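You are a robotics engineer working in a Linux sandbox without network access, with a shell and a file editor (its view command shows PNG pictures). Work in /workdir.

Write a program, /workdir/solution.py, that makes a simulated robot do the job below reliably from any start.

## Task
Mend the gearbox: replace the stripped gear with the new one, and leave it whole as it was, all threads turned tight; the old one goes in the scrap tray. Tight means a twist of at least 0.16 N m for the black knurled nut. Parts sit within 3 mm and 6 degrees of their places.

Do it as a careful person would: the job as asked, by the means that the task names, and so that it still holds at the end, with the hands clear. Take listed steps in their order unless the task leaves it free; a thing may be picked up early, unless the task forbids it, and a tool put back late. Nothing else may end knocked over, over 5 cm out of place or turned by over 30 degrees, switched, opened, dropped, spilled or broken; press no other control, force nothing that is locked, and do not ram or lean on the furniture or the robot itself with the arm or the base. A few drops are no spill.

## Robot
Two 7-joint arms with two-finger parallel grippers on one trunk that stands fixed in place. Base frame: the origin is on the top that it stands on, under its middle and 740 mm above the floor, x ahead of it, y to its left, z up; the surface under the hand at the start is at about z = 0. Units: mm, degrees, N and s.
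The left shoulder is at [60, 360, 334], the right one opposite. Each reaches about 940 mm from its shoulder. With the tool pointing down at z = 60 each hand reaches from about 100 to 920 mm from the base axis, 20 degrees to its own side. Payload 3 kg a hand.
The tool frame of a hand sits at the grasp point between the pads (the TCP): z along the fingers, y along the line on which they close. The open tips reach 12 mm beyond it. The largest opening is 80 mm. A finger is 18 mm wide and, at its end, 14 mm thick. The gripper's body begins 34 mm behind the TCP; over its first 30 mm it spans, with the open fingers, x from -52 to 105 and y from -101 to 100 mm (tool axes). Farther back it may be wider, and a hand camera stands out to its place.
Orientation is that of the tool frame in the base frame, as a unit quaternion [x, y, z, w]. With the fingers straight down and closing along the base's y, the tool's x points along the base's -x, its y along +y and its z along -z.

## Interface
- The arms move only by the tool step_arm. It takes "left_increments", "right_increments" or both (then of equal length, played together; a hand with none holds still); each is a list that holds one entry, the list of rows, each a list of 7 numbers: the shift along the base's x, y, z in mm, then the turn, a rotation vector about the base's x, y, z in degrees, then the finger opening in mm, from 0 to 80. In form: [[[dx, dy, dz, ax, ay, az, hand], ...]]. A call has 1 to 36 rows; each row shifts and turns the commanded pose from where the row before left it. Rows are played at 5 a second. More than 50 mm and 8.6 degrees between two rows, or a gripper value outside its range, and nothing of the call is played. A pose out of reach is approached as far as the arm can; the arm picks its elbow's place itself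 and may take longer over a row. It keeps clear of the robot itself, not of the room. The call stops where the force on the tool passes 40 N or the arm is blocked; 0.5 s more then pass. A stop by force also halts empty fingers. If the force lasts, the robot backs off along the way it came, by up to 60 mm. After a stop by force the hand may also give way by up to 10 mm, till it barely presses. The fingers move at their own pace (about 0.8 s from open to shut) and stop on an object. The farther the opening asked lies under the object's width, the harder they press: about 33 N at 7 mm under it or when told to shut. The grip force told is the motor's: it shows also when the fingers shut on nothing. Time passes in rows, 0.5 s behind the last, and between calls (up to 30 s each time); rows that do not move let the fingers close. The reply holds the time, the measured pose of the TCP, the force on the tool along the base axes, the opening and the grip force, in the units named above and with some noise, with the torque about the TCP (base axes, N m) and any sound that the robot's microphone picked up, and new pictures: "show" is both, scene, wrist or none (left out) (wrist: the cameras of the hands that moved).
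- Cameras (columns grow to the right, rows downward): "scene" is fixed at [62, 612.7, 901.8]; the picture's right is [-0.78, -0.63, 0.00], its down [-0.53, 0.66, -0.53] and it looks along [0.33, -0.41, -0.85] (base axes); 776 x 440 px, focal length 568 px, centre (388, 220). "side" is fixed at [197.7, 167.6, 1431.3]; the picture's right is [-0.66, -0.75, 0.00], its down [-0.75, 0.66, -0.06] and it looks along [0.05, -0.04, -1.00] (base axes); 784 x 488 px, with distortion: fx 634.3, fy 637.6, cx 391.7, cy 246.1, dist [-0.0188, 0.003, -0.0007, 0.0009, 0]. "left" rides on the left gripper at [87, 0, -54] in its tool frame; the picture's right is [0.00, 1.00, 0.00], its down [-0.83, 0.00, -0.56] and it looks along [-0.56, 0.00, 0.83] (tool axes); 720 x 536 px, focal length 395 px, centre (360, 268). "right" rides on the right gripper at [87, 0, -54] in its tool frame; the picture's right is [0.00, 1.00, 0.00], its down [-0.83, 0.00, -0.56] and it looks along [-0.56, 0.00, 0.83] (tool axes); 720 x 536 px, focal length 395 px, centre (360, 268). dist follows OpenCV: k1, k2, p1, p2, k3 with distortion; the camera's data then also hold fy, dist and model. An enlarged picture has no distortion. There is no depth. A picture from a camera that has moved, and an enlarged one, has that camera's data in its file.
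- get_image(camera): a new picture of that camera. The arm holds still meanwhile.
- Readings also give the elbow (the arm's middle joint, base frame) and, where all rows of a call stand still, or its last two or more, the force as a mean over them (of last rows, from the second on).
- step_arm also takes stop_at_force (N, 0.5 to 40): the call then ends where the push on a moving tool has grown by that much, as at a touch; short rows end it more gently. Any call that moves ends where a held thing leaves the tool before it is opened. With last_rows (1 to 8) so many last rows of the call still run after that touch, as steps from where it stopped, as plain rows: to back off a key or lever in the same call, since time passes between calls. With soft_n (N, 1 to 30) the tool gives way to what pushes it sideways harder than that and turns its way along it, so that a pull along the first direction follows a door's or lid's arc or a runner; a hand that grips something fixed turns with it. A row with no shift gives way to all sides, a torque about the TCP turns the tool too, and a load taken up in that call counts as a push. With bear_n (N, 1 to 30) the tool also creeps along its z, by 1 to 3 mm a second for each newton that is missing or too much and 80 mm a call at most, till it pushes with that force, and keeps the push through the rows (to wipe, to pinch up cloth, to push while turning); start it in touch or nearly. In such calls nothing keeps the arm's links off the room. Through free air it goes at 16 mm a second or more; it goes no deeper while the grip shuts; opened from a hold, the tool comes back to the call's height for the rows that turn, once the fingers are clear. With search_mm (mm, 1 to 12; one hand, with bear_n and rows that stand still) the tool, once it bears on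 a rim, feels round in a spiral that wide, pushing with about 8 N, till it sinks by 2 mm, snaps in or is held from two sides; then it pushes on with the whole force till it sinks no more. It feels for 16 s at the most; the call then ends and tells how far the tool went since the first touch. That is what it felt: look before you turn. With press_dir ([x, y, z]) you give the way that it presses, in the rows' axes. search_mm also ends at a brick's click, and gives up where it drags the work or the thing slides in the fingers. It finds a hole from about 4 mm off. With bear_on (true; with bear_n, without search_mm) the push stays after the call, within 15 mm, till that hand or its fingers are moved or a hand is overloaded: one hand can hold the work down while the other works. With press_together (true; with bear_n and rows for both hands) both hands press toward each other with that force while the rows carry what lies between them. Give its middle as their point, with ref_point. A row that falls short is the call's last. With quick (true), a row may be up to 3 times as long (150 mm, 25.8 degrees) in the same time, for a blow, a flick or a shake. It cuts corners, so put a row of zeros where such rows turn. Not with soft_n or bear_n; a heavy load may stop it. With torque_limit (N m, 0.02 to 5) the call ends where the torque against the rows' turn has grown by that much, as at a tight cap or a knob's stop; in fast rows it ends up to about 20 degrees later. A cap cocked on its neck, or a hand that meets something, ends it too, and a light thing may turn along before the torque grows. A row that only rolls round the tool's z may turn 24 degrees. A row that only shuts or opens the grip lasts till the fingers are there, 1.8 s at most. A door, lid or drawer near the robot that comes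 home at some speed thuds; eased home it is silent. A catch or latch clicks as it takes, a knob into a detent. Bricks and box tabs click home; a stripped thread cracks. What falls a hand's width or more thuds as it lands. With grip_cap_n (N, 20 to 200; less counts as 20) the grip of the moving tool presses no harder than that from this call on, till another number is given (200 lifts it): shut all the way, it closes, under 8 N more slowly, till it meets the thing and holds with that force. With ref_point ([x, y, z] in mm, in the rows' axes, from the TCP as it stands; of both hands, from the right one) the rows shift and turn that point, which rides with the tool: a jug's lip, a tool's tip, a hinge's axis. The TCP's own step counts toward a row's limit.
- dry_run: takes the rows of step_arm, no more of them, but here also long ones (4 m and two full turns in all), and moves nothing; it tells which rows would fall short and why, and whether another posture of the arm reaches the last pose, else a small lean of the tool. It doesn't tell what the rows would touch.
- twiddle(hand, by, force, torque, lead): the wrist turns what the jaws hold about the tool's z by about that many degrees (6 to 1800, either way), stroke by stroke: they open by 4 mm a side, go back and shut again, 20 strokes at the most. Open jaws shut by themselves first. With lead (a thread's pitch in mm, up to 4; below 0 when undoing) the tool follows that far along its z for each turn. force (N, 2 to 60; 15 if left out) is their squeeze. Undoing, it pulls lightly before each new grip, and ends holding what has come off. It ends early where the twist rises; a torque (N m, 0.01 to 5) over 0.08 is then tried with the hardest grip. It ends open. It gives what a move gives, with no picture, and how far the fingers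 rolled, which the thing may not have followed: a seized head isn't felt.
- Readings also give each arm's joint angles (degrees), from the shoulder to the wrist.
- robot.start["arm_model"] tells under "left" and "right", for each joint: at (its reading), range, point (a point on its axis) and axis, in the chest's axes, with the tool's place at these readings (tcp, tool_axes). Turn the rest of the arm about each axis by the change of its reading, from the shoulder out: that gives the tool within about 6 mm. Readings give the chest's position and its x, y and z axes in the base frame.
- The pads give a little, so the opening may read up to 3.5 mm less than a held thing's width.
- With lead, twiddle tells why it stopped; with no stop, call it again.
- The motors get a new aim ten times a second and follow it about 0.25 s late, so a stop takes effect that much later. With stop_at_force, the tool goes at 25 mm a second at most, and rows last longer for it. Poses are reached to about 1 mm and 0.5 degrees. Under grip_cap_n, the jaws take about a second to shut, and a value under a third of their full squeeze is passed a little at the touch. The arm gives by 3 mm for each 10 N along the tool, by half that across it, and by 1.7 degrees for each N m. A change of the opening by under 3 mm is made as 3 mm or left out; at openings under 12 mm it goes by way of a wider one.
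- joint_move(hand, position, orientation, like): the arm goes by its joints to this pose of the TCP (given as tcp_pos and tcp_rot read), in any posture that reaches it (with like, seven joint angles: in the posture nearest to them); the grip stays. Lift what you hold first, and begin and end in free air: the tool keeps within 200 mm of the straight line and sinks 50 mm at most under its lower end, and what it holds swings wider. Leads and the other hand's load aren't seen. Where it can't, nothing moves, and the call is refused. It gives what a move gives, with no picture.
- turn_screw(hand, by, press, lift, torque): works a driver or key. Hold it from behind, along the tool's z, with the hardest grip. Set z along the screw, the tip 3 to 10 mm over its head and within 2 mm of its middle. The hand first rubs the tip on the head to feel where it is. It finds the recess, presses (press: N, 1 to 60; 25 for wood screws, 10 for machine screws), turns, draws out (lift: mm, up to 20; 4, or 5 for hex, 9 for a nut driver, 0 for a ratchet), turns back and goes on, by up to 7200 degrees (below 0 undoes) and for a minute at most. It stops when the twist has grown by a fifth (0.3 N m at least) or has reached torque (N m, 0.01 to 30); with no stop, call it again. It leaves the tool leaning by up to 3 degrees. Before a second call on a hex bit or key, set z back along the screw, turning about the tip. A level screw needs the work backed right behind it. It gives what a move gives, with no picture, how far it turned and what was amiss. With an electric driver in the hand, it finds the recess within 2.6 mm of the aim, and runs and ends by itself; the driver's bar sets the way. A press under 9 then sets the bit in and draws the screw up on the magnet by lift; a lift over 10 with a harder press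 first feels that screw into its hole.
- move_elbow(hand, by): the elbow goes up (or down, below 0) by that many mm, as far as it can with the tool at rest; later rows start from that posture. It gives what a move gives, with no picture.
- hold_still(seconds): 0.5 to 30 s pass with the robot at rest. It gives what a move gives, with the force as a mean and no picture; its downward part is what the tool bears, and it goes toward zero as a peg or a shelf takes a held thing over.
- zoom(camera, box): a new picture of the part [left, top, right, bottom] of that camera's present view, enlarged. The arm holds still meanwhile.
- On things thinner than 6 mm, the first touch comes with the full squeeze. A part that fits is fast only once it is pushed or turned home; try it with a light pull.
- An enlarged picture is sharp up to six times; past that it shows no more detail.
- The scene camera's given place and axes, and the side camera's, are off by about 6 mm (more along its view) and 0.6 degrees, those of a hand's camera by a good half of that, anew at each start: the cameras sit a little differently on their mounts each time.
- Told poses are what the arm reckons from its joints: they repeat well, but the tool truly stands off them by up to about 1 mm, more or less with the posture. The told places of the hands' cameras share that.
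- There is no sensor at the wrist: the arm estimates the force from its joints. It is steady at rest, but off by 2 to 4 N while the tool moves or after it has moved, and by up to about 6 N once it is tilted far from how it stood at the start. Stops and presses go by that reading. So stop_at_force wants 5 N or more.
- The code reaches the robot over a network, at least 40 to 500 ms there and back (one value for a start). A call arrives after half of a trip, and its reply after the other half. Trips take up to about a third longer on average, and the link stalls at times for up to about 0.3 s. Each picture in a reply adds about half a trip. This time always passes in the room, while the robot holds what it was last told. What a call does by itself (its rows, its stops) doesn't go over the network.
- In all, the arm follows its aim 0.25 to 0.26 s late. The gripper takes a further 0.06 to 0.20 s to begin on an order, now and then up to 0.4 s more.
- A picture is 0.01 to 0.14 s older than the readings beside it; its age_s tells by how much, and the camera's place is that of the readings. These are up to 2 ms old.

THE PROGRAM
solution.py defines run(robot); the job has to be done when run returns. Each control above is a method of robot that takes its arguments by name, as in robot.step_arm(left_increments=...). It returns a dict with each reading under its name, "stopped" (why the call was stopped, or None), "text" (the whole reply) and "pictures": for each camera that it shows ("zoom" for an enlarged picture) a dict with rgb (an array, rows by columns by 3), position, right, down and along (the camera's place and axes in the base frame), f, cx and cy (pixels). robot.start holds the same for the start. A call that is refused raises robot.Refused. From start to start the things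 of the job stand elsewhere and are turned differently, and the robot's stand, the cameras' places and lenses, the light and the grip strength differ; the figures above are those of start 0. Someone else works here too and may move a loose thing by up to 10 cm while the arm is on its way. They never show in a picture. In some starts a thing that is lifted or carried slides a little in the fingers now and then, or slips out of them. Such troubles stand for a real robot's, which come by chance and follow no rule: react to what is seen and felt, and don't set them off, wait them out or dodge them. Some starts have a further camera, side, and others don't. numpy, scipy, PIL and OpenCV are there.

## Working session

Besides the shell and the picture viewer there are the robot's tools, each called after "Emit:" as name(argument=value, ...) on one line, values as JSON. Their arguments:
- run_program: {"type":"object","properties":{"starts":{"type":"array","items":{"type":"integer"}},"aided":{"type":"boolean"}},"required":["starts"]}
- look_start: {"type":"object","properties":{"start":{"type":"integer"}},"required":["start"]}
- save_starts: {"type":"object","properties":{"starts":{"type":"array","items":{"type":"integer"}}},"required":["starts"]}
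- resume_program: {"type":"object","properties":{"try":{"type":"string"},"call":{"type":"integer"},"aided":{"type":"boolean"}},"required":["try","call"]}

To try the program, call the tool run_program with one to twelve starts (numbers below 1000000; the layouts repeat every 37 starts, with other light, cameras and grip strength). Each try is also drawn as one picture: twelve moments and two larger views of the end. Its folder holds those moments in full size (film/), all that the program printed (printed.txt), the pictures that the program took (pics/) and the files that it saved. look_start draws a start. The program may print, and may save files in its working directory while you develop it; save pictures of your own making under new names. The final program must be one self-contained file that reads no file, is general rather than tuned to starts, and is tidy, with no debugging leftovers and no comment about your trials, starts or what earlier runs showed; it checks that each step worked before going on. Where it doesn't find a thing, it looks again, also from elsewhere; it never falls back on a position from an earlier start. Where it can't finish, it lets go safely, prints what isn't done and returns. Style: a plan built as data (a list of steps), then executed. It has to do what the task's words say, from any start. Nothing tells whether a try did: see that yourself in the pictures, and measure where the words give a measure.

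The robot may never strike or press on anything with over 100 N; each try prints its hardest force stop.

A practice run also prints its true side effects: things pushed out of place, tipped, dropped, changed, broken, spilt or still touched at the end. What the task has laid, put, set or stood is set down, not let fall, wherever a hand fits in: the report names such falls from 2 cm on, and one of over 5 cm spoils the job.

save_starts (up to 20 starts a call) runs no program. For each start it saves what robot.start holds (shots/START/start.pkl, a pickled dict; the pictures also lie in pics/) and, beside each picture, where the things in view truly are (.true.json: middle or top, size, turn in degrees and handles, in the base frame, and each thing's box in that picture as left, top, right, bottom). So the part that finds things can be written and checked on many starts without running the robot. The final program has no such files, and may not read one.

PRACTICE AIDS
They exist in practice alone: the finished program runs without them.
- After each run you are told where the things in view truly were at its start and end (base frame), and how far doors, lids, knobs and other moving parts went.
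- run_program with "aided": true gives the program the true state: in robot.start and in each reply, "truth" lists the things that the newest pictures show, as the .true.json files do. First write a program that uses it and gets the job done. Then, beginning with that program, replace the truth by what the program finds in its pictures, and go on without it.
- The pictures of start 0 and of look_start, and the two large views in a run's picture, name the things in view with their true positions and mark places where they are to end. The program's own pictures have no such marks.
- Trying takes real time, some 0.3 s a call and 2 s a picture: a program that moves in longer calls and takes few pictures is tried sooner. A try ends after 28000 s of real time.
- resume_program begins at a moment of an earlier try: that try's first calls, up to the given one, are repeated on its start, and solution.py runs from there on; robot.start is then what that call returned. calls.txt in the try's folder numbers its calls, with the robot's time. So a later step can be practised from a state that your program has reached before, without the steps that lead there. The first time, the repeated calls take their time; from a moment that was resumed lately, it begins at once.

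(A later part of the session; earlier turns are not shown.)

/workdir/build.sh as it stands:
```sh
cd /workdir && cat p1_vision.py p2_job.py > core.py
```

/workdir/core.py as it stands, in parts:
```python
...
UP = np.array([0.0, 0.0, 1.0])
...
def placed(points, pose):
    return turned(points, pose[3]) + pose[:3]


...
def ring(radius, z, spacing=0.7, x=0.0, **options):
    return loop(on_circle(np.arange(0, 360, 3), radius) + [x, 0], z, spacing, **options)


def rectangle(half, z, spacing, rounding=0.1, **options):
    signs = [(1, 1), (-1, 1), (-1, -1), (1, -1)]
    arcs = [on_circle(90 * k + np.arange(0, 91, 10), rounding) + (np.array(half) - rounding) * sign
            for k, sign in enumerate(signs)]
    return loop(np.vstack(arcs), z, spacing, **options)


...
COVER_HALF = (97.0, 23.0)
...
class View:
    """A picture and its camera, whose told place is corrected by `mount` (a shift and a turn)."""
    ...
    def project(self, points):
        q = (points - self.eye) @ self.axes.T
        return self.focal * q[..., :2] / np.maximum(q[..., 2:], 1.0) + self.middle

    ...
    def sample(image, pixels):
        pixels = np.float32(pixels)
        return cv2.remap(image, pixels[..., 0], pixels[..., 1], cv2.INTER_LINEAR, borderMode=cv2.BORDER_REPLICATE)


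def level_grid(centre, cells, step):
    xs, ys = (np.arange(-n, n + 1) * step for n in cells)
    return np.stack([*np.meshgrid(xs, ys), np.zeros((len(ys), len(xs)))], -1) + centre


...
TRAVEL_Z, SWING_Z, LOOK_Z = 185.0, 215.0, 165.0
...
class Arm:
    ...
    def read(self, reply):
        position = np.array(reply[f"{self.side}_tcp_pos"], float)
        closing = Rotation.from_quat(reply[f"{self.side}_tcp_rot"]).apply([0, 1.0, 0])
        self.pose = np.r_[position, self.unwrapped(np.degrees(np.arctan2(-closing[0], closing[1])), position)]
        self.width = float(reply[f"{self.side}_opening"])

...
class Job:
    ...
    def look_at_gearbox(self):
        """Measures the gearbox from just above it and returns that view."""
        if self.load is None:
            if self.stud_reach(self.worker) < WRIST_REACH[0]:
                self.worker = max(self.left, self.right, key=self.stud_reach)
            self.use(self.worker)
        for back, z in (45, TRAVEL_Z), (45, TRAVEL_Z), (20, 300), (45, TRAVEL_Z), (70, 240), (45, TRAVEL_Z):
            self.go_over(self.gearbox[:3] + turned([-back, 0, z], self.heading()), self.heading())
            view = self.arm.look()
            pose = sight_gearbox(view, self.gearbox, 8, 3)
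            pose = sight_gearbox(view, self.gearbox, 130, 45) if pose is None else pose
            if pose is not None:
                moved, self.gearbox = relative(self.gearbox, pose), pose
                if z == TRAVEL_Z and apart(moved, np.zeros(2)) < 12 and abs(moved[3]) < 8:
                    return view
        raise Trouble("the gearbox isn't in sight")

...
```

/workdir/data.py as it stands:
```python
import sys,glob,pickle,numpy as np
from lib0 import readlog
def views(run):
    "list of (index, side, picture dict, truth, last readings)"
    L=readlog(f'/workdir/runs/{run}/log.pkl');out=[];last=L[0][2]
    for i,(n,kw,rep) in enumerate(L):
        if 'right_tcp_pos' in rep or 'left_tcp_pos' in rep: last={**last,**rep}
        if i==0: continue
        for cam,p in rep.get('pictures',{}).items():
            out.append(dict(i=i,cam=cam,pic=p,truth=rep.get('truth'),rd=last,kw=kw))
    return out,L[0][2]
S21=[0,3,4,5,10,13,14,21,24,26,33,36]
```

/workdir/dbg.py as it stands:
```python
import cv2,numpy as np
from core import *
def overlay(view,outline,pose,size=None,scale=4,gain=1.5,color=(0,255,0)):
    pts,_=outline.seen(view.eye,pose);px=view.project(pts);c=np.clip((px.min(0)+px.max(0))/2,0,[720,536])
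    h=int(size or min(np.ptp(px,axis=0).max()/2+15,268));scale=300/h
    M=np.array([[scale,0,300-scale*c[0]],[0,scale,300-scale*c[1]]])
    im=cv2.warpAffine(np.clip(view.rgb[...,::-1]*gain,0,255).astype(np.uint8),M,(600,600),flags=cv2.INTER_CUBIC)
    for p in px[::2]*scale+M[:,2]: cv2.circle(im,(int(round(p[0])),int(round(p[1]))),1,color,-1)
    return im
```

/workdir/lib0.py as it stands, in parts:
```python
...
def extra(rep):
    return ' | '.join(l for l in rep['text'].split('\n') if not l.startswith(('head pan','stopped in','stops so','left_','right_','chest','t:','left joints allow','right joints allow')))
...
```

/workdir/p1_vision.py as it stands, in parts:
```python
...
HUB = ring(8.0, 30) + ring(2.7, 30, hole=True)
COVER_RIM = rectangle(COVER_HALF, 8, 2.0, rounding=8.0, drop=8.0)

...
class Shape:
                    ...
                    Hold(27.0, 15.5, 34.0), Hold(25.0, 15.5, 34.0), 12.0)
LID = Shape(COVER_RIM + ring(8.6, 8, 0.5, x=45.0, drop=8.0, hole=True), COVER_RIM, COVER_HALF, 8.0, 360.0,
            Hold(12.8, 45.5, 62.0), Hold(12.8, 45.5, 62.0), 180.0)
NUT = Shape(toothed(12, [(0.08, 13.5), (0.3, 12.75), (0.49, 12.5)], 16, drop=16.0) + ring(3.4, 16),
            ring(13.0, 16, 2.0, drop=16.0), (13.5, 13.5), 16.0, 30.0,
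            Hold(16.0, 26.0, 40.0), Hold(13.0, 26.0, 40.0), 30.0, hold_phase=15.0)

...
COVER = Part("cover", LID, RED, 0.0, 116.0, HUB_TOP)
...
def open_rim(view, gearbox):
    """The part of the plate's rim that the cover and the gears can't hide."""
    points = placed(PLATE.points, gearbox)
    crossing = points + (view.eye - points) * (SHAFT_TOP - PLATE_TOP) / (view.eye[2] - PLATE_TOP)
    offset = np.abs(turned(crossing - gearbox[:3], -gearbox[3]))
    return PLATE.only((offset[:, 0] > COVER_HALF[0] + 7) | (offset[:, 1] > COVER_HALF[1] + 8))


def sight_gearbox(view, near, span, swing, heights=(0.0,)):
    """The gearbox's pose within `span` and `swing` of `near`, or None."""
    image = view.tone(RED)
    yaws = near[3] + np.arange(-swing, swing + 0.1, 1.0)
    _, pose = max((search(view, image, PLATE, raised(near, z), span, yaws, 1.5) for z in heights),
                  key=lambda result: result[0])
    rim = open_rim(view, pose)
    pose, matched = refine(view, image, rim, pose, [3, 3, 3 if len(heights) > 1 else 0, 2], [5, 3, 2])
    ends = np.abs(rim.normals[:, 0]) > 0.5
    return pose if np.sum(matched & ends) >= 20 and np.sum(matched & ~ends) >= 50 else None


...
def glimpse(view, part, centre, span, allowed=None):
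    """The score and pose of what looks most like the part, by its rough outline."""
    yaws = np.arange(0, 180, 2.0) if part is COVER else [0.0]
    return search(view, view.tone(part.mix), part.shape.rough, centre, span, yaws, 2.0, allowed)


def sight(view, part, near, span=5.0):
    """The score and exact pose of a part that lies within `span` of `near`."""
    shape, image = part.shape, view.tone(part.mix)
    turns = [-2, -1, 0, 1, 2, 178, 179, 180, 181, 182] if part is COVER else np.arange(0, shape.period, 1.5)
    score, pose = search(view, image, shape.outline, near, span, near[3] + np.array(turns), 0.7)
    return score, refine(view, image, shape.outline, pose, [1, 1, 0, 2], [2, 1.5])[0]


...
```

View /workdir/v/m.png

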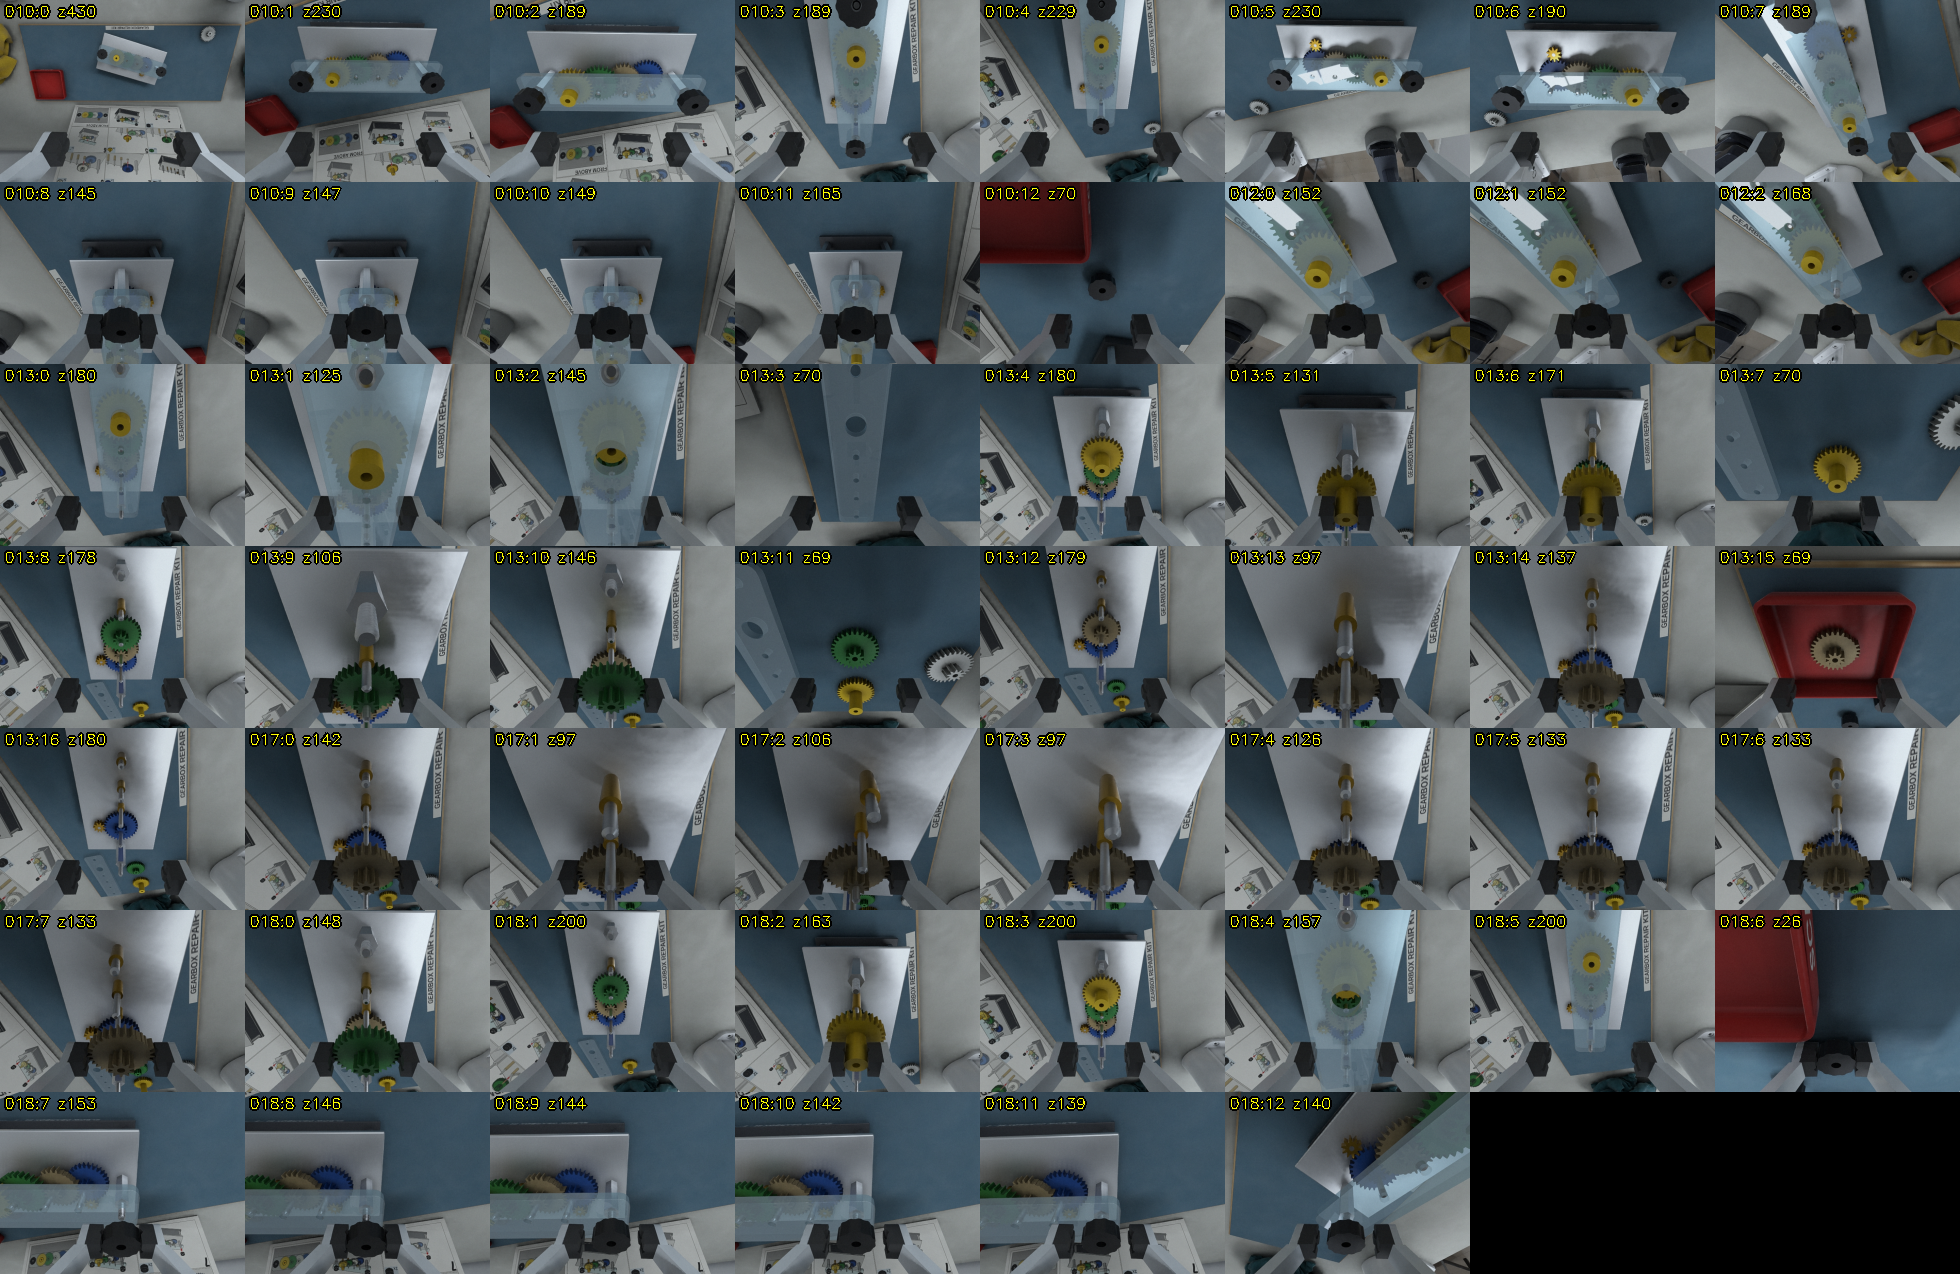

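```bash
cd /workdir && python3 - <<'E'
s=open('p1_vision.py').read()
s=s.replace('''    rim = open_rim(view, pose)
    pose, matched''','''    rim = open_rim(view, pose)
    if not len(rim.points):
        return None
    pose, matched''')
open('p1_vision.py','w').write(s)
E
sh build.sh; python3 t11.py
```

```text
010 12 [ 338. -182.   12.   20.] 0.75 [  2.   0.   0. -20.] 0.66 [1.29 0.7  0.   4.36]
013 3 [420. 281.  12. -90.] 0.57 [  0.  16.   0. 180.] 0.39 [  0.86  18.75   0.   359.4 ]
013 11 [420. 281.  12. -90.] 0.34 [  2.  -2.   0. 178.] 0.40 [  0.99  -0.08   0.   359.65]
010 9 [ -0.92  -0.78 -17.     1.01] 0.53 [-0.33  1.28  0.    3.99] [ 307.44   26.95    0.   -105.7 ]
012 2 [  0.5   -0.63 -20.9   29.44] 0.59 [-0.89  0.99  0.    3.84] None
018 7 [ -0.11  -0.75 -13.8  -69.94] 0.47 [-1.05  0.66  0.    4.01] [ 306.72   27.62    0.   -105.04]
013 1 [  -0.64    0.44   -9.1  -179.47] 0.47 [-1.3   0.55  0.   -0.39] None
013 2 [  -0.04   -0.22   -9.6  -179.47] 0.61 [-0.9  -0.12  0.   -0.62] None
018 4 [   0.04    0.63  -13.3  -179.89] 0.62 [-1.16  0.26  0.   -0.5 ] None
013 5 [  -0.51   -0.03  -27.1  -182.05] 0.29 [-0.24 -0.31  0.   -0.63] [ 307.76   26.53    0.   -105.63]
013 6 [  -0.56    0.16  -28.3  -182.05] 0.28 [-1.94  0.26  0.   -0.16] [ 308.37   27.21    0.   -105.68]
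013 10 [  -0.01    0.41  -12.   -179.79] 0.43 [-0.89  0.32  0.    0.3 ] None
```

View /workdir/v/m.png

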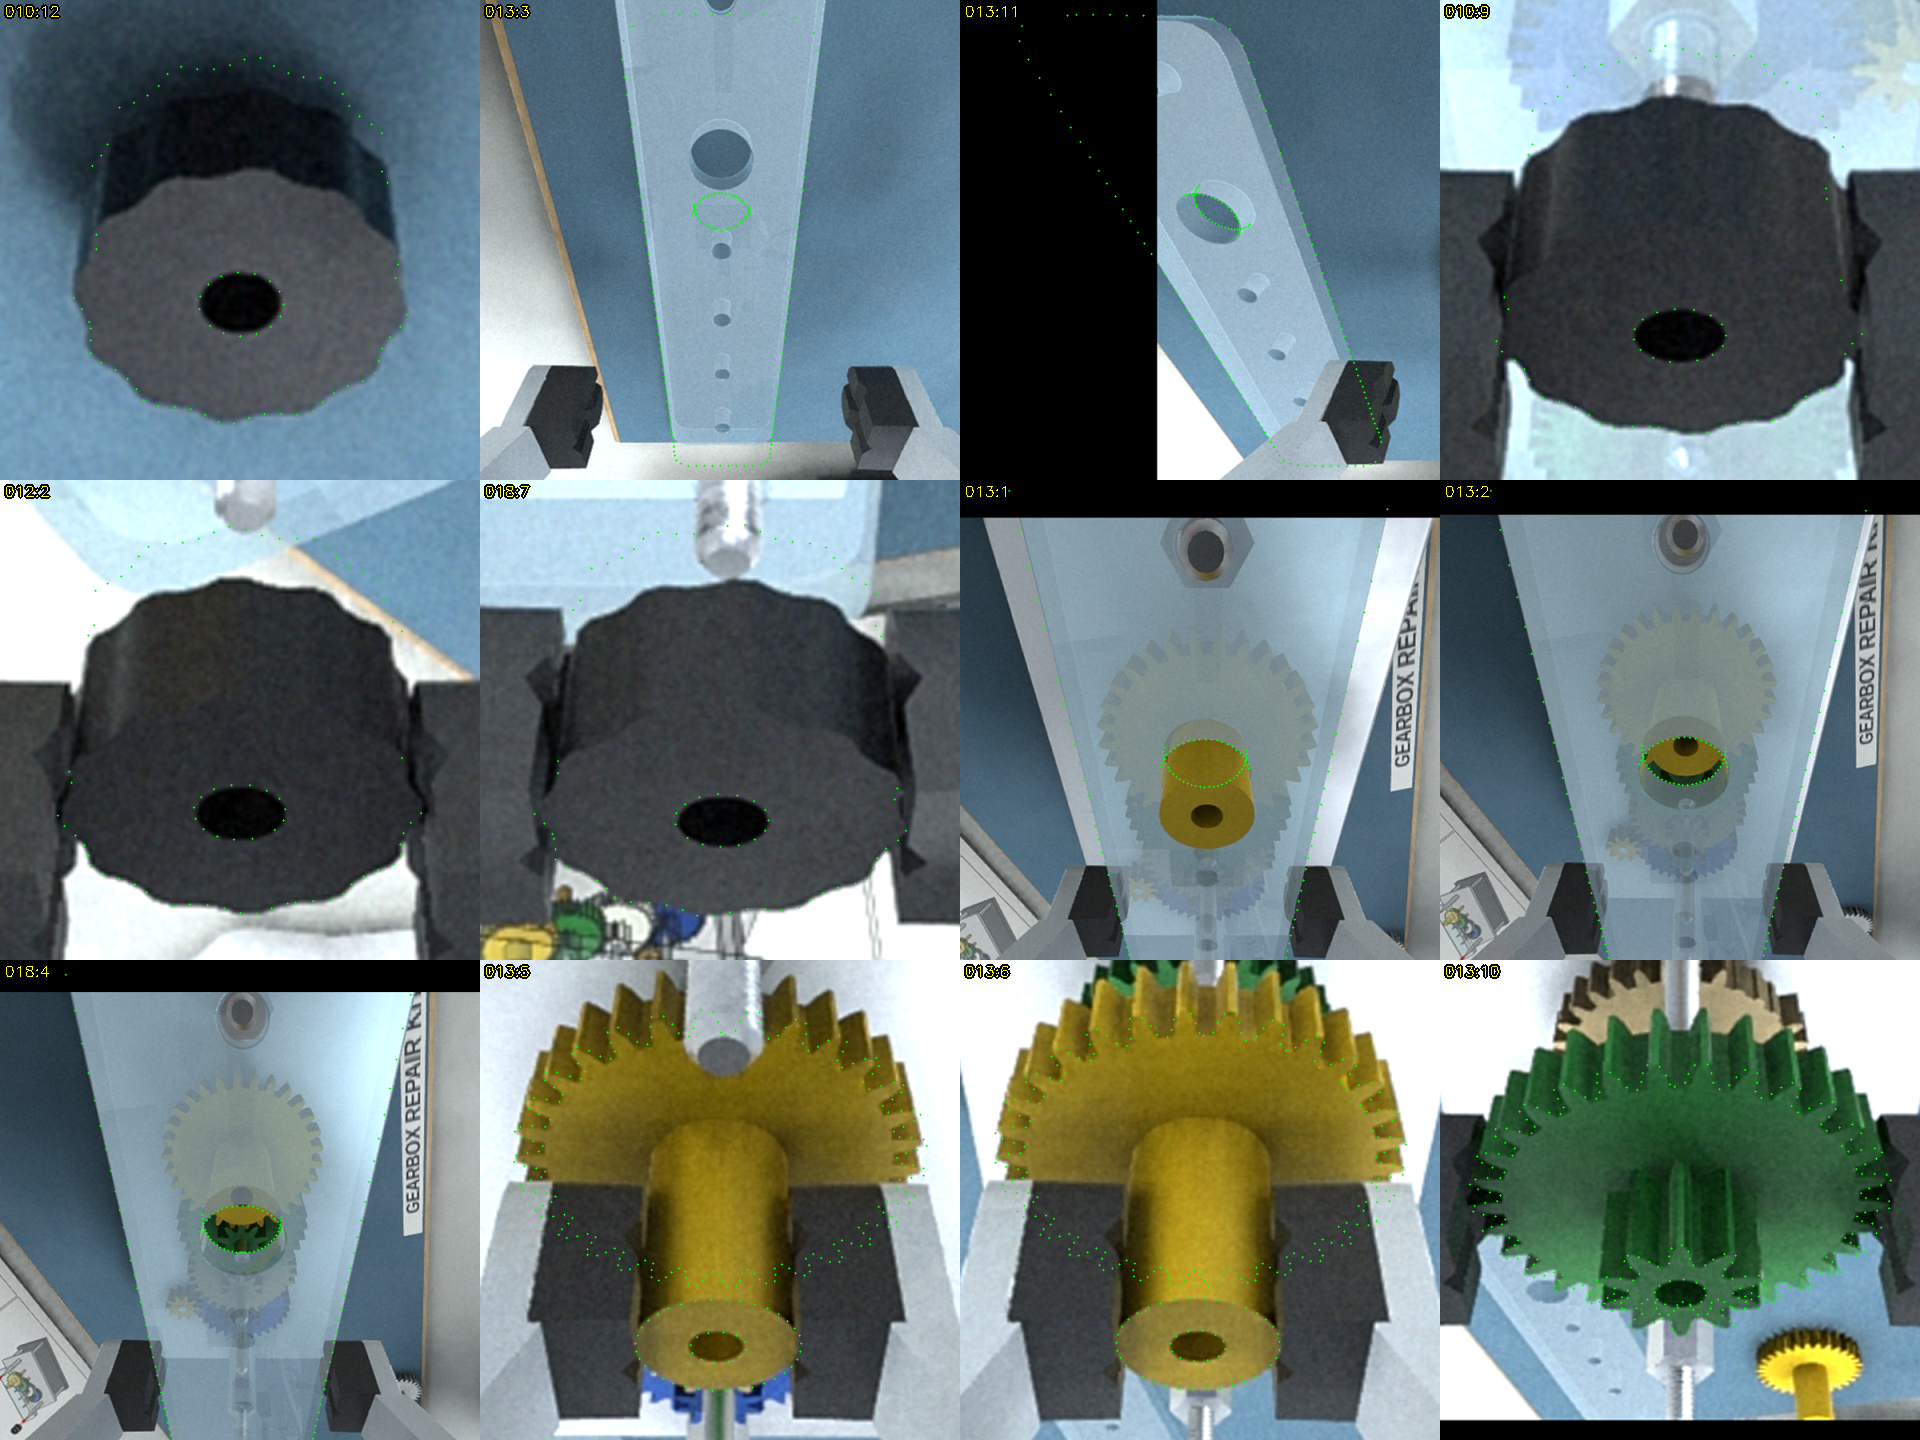

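```bash
cd /workdir && cat > t12.py <<'E'
from data import *
from core import *
m=pickle.load(open('v/cal.pkl','rb'))[1][:6]
V=views('013_start1')[0];out=[]
for k in (3,11):
    w=View(V[k]['pic'],m);pose=np.array([420.9,281,12,-90.4])
    g=placed(level_grid(8*UP,(880,240),0.125).reshape(-1,3),pose).reshape(481,1761,3)
    im=np.clip(w.sample(w.rgb,w.project(g))[...,::-1]*2,0,255).astype(np.uint8).copy()
    for x in range(-100,101,10): cv2.line(im,(880+8*x,0),(880+8*x,12),(0,255,0),1)
    for x,r in((45,9),(15,3),(-15,3),(-45,3),(83,3.6),(-83,3.6)):
        for p in ring(r,0,1.5,x=x).points: cv2.circle(im,(int(880+8*p[0]),int(240+8*p[1])),1,(0,255,0),-1)
    for p in rectangle(COVER_HALF,8,2.,10.).points: cv2.circle(im,(int(880+8*p[0]),int(240+8*p[1])),1,(0,255,0),-1)
    out.append(im)
cv2.imwrite('v/m.png',np.vstack(out))
E
python3 t12.py
```

```text
(no output)
```

View /workdir/v/m.png

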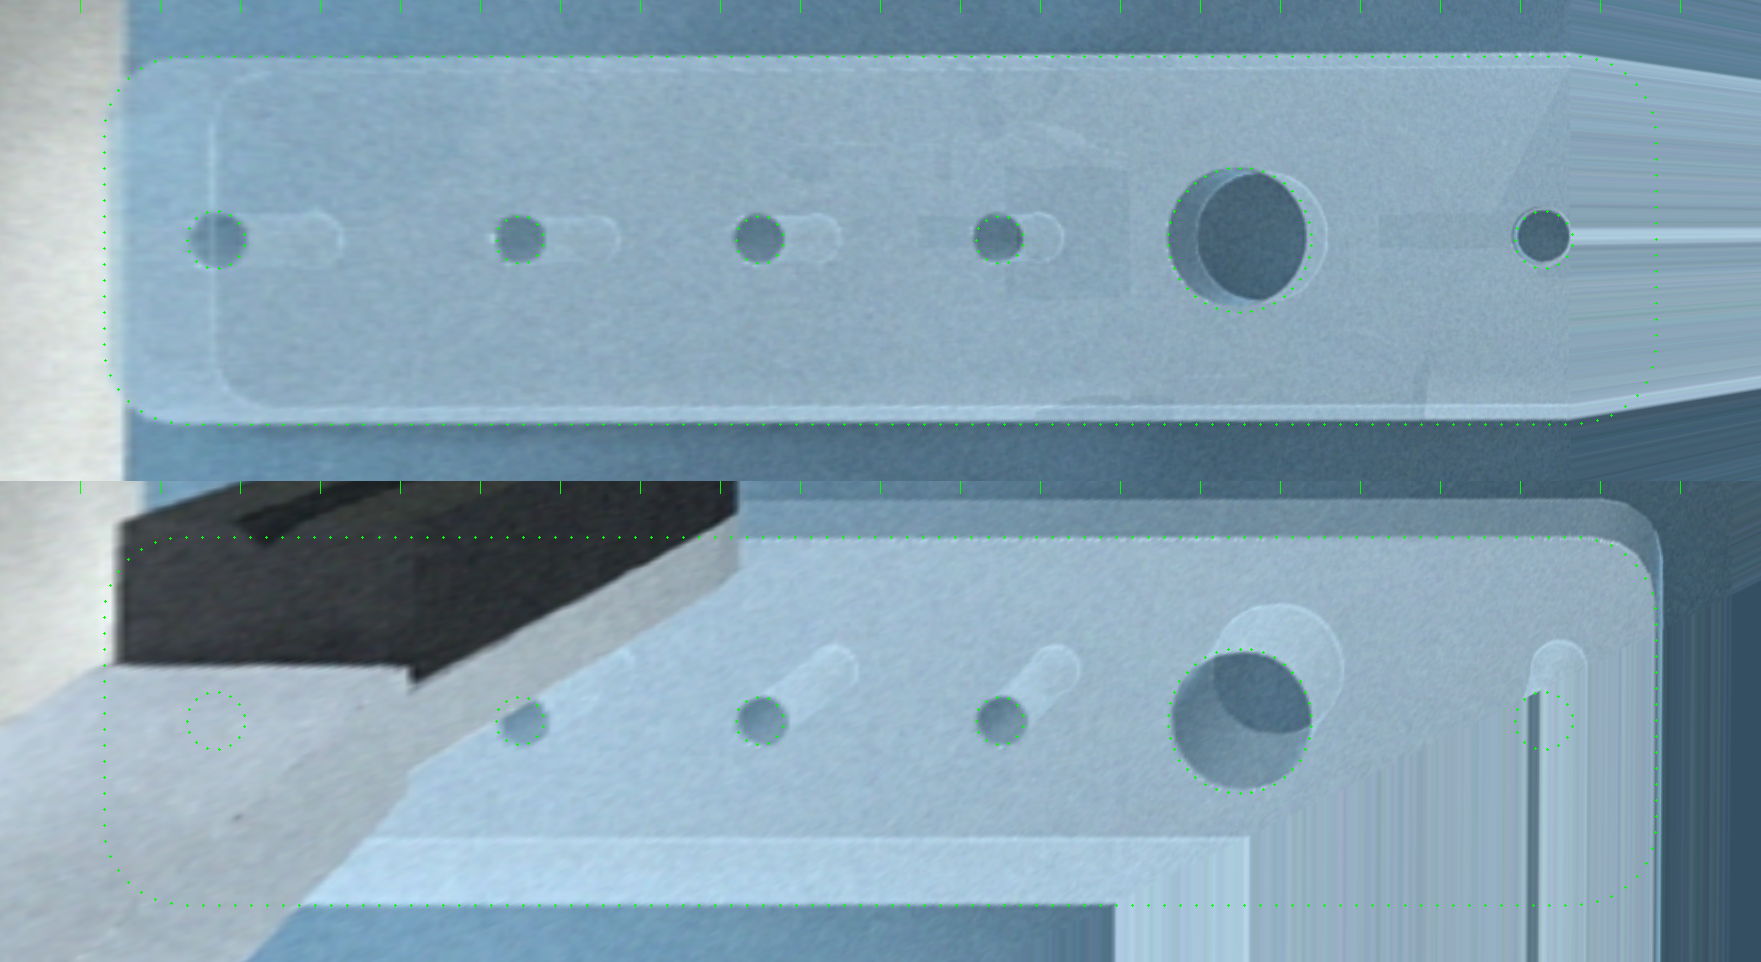

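```bash
cd /workdir && python3 - <<'E'
def rep(a,b,c=1):
    global s
    assert s.count(a)>=1,a
    s=s.replace(a,b)
s=open('p1_vision.py').read()
rep("COVER_RIM = rectangle(COVER_HALF, 8, 2.0, rounding=8.0, drop=8.0)",
'''COVER_HOLES = [(-83.0, 3.5), (-45.0, 3.1), (-15.0, 3.1), (15.0, 3.1), (45.0, 8.6), (83.0, 3.5)]
COVER_FACE = sum((ring(radius, 8, x=x, hole=True) for x, radius in COVER_HOLES), rectangle(COVER_HALF, 8, 2.0, 8.0))''')
rep("LID = Shape(COVER_RIM + ring(8.6, 8, 0.5, x=45.0, drop=8.0, hole=True), COVER_RIM, COVER_HALF","LID = Shape(COVER_FACE, COVER_FACE, COVER_HALF")
rep("(0.49, 12.5)], 16, drop=16.0) + ring(3.4, 16),","(0.49, 12.5)], 16, phase=4.0, drop=12.0) + ring(3.3, 16),")
rep("ring(13.0, 16, 2.0, drop=16.0)","ring(13.0, 16, 2.0, drop=12.0)")
rep("hold_phase=15.0","hold_phase=19.0")
rep("yaws = np.arange(0, 180, 2.0) if part is COVER else [0.0]","yaws = np.arange(0, 360, 2.0) if part is COVER else [0.0]")
rep("turns = [-2, -1, 0, 1, 2, 178, 179, 180, 181, 182] if part is COVER","turns = np.add.outer([0, 180], np.arange(-2, 2.1, 0.5)).ravel() if part is COVER")
open('p1_vision.py','w').write(s)
s=open('p2_job.py').read()
rep('''        for back, z in (45, TRAVEL_Z), (45, TRAVEL_Z), (20, 300), (45, TRAVEL_Z), (70, 240), (45, TRAVEL_Z):
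''','''        close = 45, SWING_Z if self.load is COVER else TRAVEL_Z
        for back, z in close, close, (20, 300), close, (70, 240), close:
''')
rep("if z == TRAVEL_Z and apart","if (back, z) == close and apart")
open('p2_job.py','w').write(s)
E
sh build.sh; python3 t11.py | head -9
cat > dev.py <<'E'
# development wrapper: logs every reply (log.pkl) and traces the program (trace.txt)
import sys,time,functools,traceback,pickle
sys.path.insert(0,'/workdir')
import numpy as np
from lib0 import Log,extra
np.set_printoptions(precision=1,suppress=True,linewidth=200)
class TLog(Log):
    def __init__(s,robot):
        super().__init__(robot);s.t=robot.start['t'];s.tr=open('trace.txt','w');s.depth=0;s.truth=None
    def say(s,*a): print('%4d %6.1f'%(s.n,s.t),' '*s.depth,*a,file=s.tr,flush=True)
    def __getattr__(s,name):
        def call(**kw):
            try: rep=getattr(s.r,name)(**kw)
            except s.Refused as e: s.say('REFUSED',name,kw.get('position'),e);raise
            s.n+=1;pickle.dump((name,kw,rep),s.f);s.f.flush();s.t=rep.get('t',s.t)
            if rep.get('truth'): s.truth=rep['truth']
            if name!='get_image':
                h=kw.get('hand') or ('left' if 'left_increments' in kw else 'right')
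                rows=kw.get(h+'_increments');d=np.sum(rows[0],0)[[0,1,2,5]] if rows else ''
                lim={k:v for k,v in kw.items() if k in('stop_at_force','torque_limit','bear_n')}
                s.say('.',h[0],name[:4],d,*lim.values(),'p',rep[h+'_tcp_pos'],'F',rep[h+'_ft_force'],'Mz',rep[h+'_moment'][2],'op',rep[h+'_opening'],
                      np.array(rep[h+'_joint angles']).round().astype(int) if name=='joint_move' else '',(rep['stopped'] or '')[-60:],extra(rep)[:200])
            return rep
        return call
def show(v,core):
    if isinstance(v,core.Part): return v.name
    if isinstance(v,core.Arm): return v.side
    if isinstance(v,core.Grasp): return '<%s y%.0f p%.0f>'%(v.arm.side,v.yaw,v.pitch)
    if isinstance(v,(tuple,list)): return '('+', '.join(show(x,core) for x in v)+')'
    if isinstance(v,np.ndarray): return str(v) if v.size<12 else '..'
    if isinstance(v,float): return '%.2f'%v
    if isinstance(v,(int,str,bool,np.bool_)) or v is None: return str(v)
    return '..'
QUIET={'on_board','board_gap','obstacles','clearance','stud_reach','heading','other','use','open_ground','seat_twist','strain','best_spot','go_over','attempt','tray_spot'}
def instrument(core,robot):
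    L=TLog(robot)
    def wrapf(f,name,method):
        @functools.wraps(f)
        def g(*a,**k):
            args=' '.join(show(x,core) for x in a[1:] if show(x,core)!='..')
            if method: L.say(name,args)
            L.depth+=1
            try: r=f(*a,**k)
            except core.Trouble as e:
                if not getattr(e,'told',0): L.say('TROUBLE in',name,':',e);e.told=1;print('%d t%.0f %s: %s'%(L.n,L.t,name,str(e)[:70]))
                raise
            finally: L.depth-=1
            if r is not None or not method: L.say(name,'' if method else args,'->',show(r,core))
            return r
        return g
    for n,f in list(vars(core.Job).items()):
        if callable(f) and not n.startswith('_') and n not in QUIET and not isinstance(f,staticmethod): setattr(core.Job,n,wrapf(f,n,True))
    for n in('sight_gearbox','fit_mount','glimpse','sight','sight_held'): setattr(core,n,wrapf(getattr(core,n),n,False))
    return L
def main(robot,entry=None):
    import core,shutil
    shutil.copy('/workdir/core.py','core_used.txt')
    L=instrument(core,robot);t=time.time()
    try: (entry or core.run)(L)
    except Exception: L.say(traceback.format_exc());print(traceback.format_exc()[-600:])
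    print('real %.0f s'%(time.time()-t))
E
cat > solution.py <<'E'
import sys;sys.path.insert(0,'/workdir')
from dev import main as run
E
```

```text
010 12 [ 338. -182.   12.   20.] 0.74 [  2.   0.   0. -20.] 0.68 [1.32 0.78 0.   0.25]
013 3 [420. 281.  12. -90.] 0.56 [  0.   0.   0. 360.] 0.60 [  0.65   0.4    0.   359.39]
013 11 [420. 281.  12. -90.] 0.41 [  0.   0.   0. 358.] 0.40 [  0.88  -0.22   0.   359.51]
010 9 [ -0.92  -0.78 -17.     1.01] 0.81 [-0.35  1.28  0.   -0.11] [ 307.44   26.95    0.   -105.7 ]
012 2 [  0.5   -0.63 -20.9   29.44] 0.84 [-0.8   1.01  0.   -0.8 ] None
018 7 [ -0.11  -0.75 -13.8  -69.94] 0.70 [-1.04  0.77  0.   -0.26] [ 306.72   27.62    0.   -105.04]
013 1 [  -0.64    0.44   -9.1  -179.47] 0.44 [-0.94  0.56  0.   -0.43] None
013 2 [  -0.04   -0.22   -9.6  -179.47] 0.49 [-0.77 -0.24  0.   -0.6 ] None
018 4 [   0.04    0.63  -13.3  -179.89] 0.53 [-1.05  0.24  0.   -0.5 ] None
```

Emit:
run_program(starts=[1,13,17], aided=true)

```text
start 1: the program ran to its end; ended at 69 s after 36 calls; force stops 0; side effects: gm second is still touched; picture: runs/023_start1/film.png
truly, at the start (base frame, mm): gearbox frame middle [308.0, 27.0, 72.0], turned -106.0 degrees; blue gear middle [321.0, 70.0, 85.0], turned -106.0 degrees; new gear middle [228.0, 283.0, 21.0], turned -112.0 degrees; green gear middle [304.0, 13.0, 103.0], turned -106.0 degrees; yellow output gear middle [296.0, -16.0, 119.0], turned -106.0 degrees; clear gear cover middle [308.0, 27.0, 120.0], turned -106.0 degrees; black knurled nut middle [332.0, 107.0, 132.0], turned -106.0 degrees; black knurled nut middle [285.0, -53.0, 132.0], turned -106.0 degrees; stripped gear middle [313.0, 41.0, 94.0], turned -106.0 degrees; scrap top [403.0, -270.0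, 16.0], turned -90.0 degrees; gearbox repair leaflet middle [595.0, 18.0, 133.0], turned -91.0 degrees; scrap tray middle [403.0, -270.0, 25.0], turned -90.0 degrees; teal t-shirt middle [323.0, 527.0, 45.0], its own corners (two of the hem, then the upper outer ends) [[333.0, 521.0, 55.0], [339.0, 612.0, 1.0], [344.0, 543.0, 1.0], [203.0, 565.0, 1.0]], the middle of its top edge [288.0, 543.0, 4.0], 13% lying open; gearbox repair kit board middle [337.0, 24.0, 6.0], turned -90.0 degrees
truly, at the end (base frame, mm): gearbox frame middle [308.0, 27.0, 72.0], turned -106.0 degrees; blue gear middle [321.0, 70.0, 85.0], turned -106.0 degrees; new gear middle [396.0, -216.0, 171.0], turned -160.0 degrees; green gear middle [304.0, 13.0, 103.0], turned -106.0 degrees; yellow output gear middle [296.0, -16.0, 119.0], turned -106.0 degrees; clear gear cover middle [308.0, 27.0, 120.0], turned -106.0 degrees; black knurled nut middle [332.0, 107.0, 132.0], turned -106.0 degrees; black knurled nut middle [285.0, -53.0, 132.0], turned -106.0 degrees; stripped gear middle [313.0, 41.0, 94.0], turned -106.0 degrees; scrap top [403.0, -270.0, 16.0], turned -90.0 degrees; scrap tray middle [403.0, -270.0, 25.0], turned -90.0 degrees; yellow cloth middle [310.0, -448.0, 20.0], its own corners [[200.0, -410.0, 1.0], [305.0, -462.0, 1.0], [354.0, -529.0, 1.0], [317.0, -385.0, 1.0]], 20% lying open; gearbox repair kit board middle [337.0, 24.0, 6.0], turned -90.0 degrees; gearbox repair leaflet middle [595.0, 18.0, 133.0], turned -91.0 degrees
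24 t52 set_down: out of the left arm's reach
26 t55 set_down: out of the left arm's reach
28 t58 set_down: out of the left arm's reach
30 t60 set_down: out of the left arm's reach
32 t63 set_down: out of the left arm's reach
34 t66 set_down: out of the left arm's reach
Stopped: out of the left arm's reach. Not done: bring within reach the new gear; unscrew the nut at the output end; put aside the nut at the output end; unscrew the nut at the motor's end; put aside the nut at the motor's end; put aside the cover; put aside the yellow gear; put aside the green gear; discard the stripped gear; fit the new gear; fit the green gear; fit the yellow gear; fit the cover; fit the nut at the motor's end; tighten the nut at the motor's end; fit the nut at the output end; tighten the nut at the output end; inspect.
36 t69 set_down: out of the left arm's reach
The hands aren't clear: out of the left arm's reach.
real 100 s

start 13: the program ran to its end; ended at 257 s after 115 calls; force stops 0; side effects: gm nut1 is still touched; picture: runs/023_start13/film.png
truly, at the start (base frame, mm): gearbox frame middle [315.0, -100.0, 72.0], turned -120.0 degrees; blue gear middle [337.0, -62.0, 85.0], turned -120.0 degrees; new gear middle [276.0, 227.0, 21.0], turned -118.0 degrees; green gear middle [307.0, -113.0, 103.0], turned -120.0 degrees; yellow output gear middle [292.0, -139.0, 119.0], turned -120.0 degrees; clear gear cover middle [315.0, -100.0, 120.0], turned -120.0 degrees; black knurled nut middle [356.0, -29.0, 132.0], turned -120.0 degrees; black knurled nut middle [273.0, -172.0, 132.0], turned -120.0 degrees; stripped gear middle [322.0, -88.0, 94.0], turned -120.0 degrees; scrap top [373.0, -340.0, 16.0], turned -92.0 degrees; gearbox repair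 leaflet middle [597.0, -36.0, 133.0], turned -92.0 degrees; scrap tray middle [373.0, -340.0, 25.0], turned -92.0 degrees; yellow cloth middle [310.0, -498.0, 20.0], its own corners [[201.0, -460.0, 1.0], [306.0, -512.0, 1.0], [354.0, -579.0, 1.0], [317.0, -435.0, 1.0]], 20% lying open; gearbox repair kit board middle [319.0, -43.0, 6.0], turned -92.0 degrees
truly, at the end (base frame, mm): gearbox frame middle [314.0, -101.0, 72.0], turned -120.0 degrees; blue gear middle [337.0, -62.0, 85.0], turned -120.0 degrees; new gear middle [335.0, 222.0, 21.0], turned -119.0 degrees; green gear middle [306.0, -114.0, 103.0], turned -120.0 degrees; yellow output gear middle [291.0, -139.0, 119.0], turned -120.0 degrees; clear gear cover middle [314.0, -101.0, 120.0], turned -120.0 degrees; black knurled nut middle [356.0, -29.0, 132.0], turned -120.0 degrees; black knurled nut middle [239.0, 111.0, 179.0], turned -151.0 degrees; stripped gear middle [322.0, -88.0, 94.0], turned -120.0 degrees; scrap top [373.0, -340.0, 16.0], turned -92.0 degrees; gearbox repair kit board middle [319.0, -43.0, 6.0], turned -92.0 degrees; gearbox repair leaflet middle [597.0, -36.0, 133.0], turned -92.0 degrees; teal t-shirt middle [322.0, 477.0, 45.0], its own corners (two of the hem, then the upper outer ends) [[333.0, 472.0, 55.0], [339.0, 562.0, 1.0], [343.0, 494.0, 1.0], [203.0, 516.0, 1.0]], the middle of its top edge [288.0, 493.0, 4.0], 13% lying open
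97 t200 set_down: the nut at the output end found no firm stand
101 t215 set_down: the nut at the output end found no firm stand
105 t230 set_down: the nut at the output end found no firm stand
109 t248 set_down: the nut at the output end found no firm stand
111 t253 set_down: out of the left arm's reach
113 t255 set_down: out of the left arm's reach
Stopped: out of the left arm's reach. Not done: put aside the nut at the output end; unscrew the nut at the motor's end; put aside the nut at the motor's end; put aside the cover; put aside the yellow gear; put aside the green gear; discard the stripped gear; fit the new gear; fit the green gear; fit the yellow gear; fit the cover; fit the nut at the motor's end; tighten the nut at the motor's end; fit the nut at the output end; tighten the nut at the output end; inspect.
115 t257 set_down: out of the left arm's reach
The hands aren't clear: out of the left arm's reach.
real 474 s

start 17: the program ran to its end; ended at 304 s after 119 calls; force stops 0; side effects: gm nut1 is still touched; picture: runs/023_start17/film.png
truly, at the start (base frame, mm): gearbox frame middle [364.0, 119.0, 72.0], turned -81.0 degrees; blue gear middle [357.0, 163.0, 85.0], turned -81.0 degrees; new gear middle [227.0, 226.0, 21.0], turned -50.0 degrees; green gear middle [366.0, 104.0, 103.0], turned -81.0 degrees; yellow output gear middle [371.0, 74.0, 119.0], turned -81.0 degrees; clear gear cover middle [364.0, 119.0, 120.0], turned -81.0 degrees; black knurled nut middle [351.0, 201.0, 132.0], turned -81.0 degrees; black knurled nut middle [376.0, 37.0, 132.0], turned -81.0 degrees; stripped gear middle [361.0, 133.0, 94.0], turned -81.0 degrees; scrap top [362.0, -313.0, 16.0], turned -93.0 degrees; gearbox repair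 leaflet middle [589.0, -47.0, 133.0], turned -91.0 degrees; teal t-shirt middle [323.0, 477.0, 45.0], its own corners (two of the hem, then the upper outer ends) [[333.0, 471.0, 55.0], [339.0, 562.0, 1.0], [344.0, 493.0, 1.0], [203.0, 515.0, 1.0]], the middle of its top edge [288.0, 493.0, 4.0], 13% lying open; scrap tray middle [362.0, -313.0, 25.0], turned -93.0 degrees; gearbox repair kit board middle [312.0, -15.0, 6.0], turned -93.0 degrees
truly, at the end (base frame, mm): gearbox frame middle [364.0, 117.0, 72.0], turned -81.0 degrees; blue gear middle [357.0, 161.0, 85.0], turned -81.0 degrees; new gear middle [378.0, -63.0, 21.0], turned -157.0 degrees; green gear middle [366.0, 102.0, 103.0], turned -81.0 degrees; yellow output gear middle [371.0, 73.0, 119.0], turned -81.0 degrees; clear gear cover middle [364.0, 117.0, 120.0], turned -81.0 degrees; black knurled nut middle [351.0, 199.0, 132.0], turned -81.0 degrees; black knurled nut middle [370.0, -201.0, 29.0], turned 118.0 degrees; stripped gear middle [362.0, 132.0, 94.0], turned -81.0 degrees; scrap top [362.0, -313.0, 16.0], turned -93.0 degrees; scrap tray middle [362.0, -313.0, 25.0], turned -93.0 degrees; gearbox repair kit board middle [312.0, -15.0, 6.0], turned -93.0 degrees; gearbox repair leaflet middle [589.0, -47.0, 133.0], turned -91.0 degrees; yellow cloth middle [310.0, -498.0, 20.0], its own corners [[200.0, -460.0, 1.0], [305.0, -512.0, 1.0], [354.0, -579.0, 1.0], [317.0, -435.0, 1.0]], 20% lying open; teal t-shirt middle [323.0, 477.0, 45.0], its own corners (two of the hem, then the upper outer ends) [[333.0, 471.0, 55.0], [339.0, 562.0, 1.0], [344.0, 493.0, 1.0], [203.0, 515.0, 1.0]], the middle of its top edge [288.0, 493.0, 4.0], 13% lying open
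95 t212 set_down: the nut at the output end found no firm stand
99 t230 set_down: the nut at the output end found no firm stand
103 t246 set_down: the nut at the output end found no firm stand
107 t261 set_down: the nut at the output end found no firm stand
111 t274 set_down: the nut at the output end found no firm stand
115 t288 set_down: the nut at the output end found no firm stand
Stopped: the nut at the output end found no firm stand. Not done: put aside the nut at the output end; unscrew the nut at the motor's end; put aside the nut at the motor's end; put aside the cover; put aside the yellow gear; put aside the green gear; discard the stripped gear; fit the new gear; fit the green gear; fit the yellow gear; fit the cover; fit the nut at the motor's end; tighten the nut at the motor's end; fit the nut at the output end; tighten the nut at the output end; inspect.
119 t304 set_down: the nut at the output end found no firm stand
The hands aren't clear: the nut at the output end found no firm stand.
real 584 s
```

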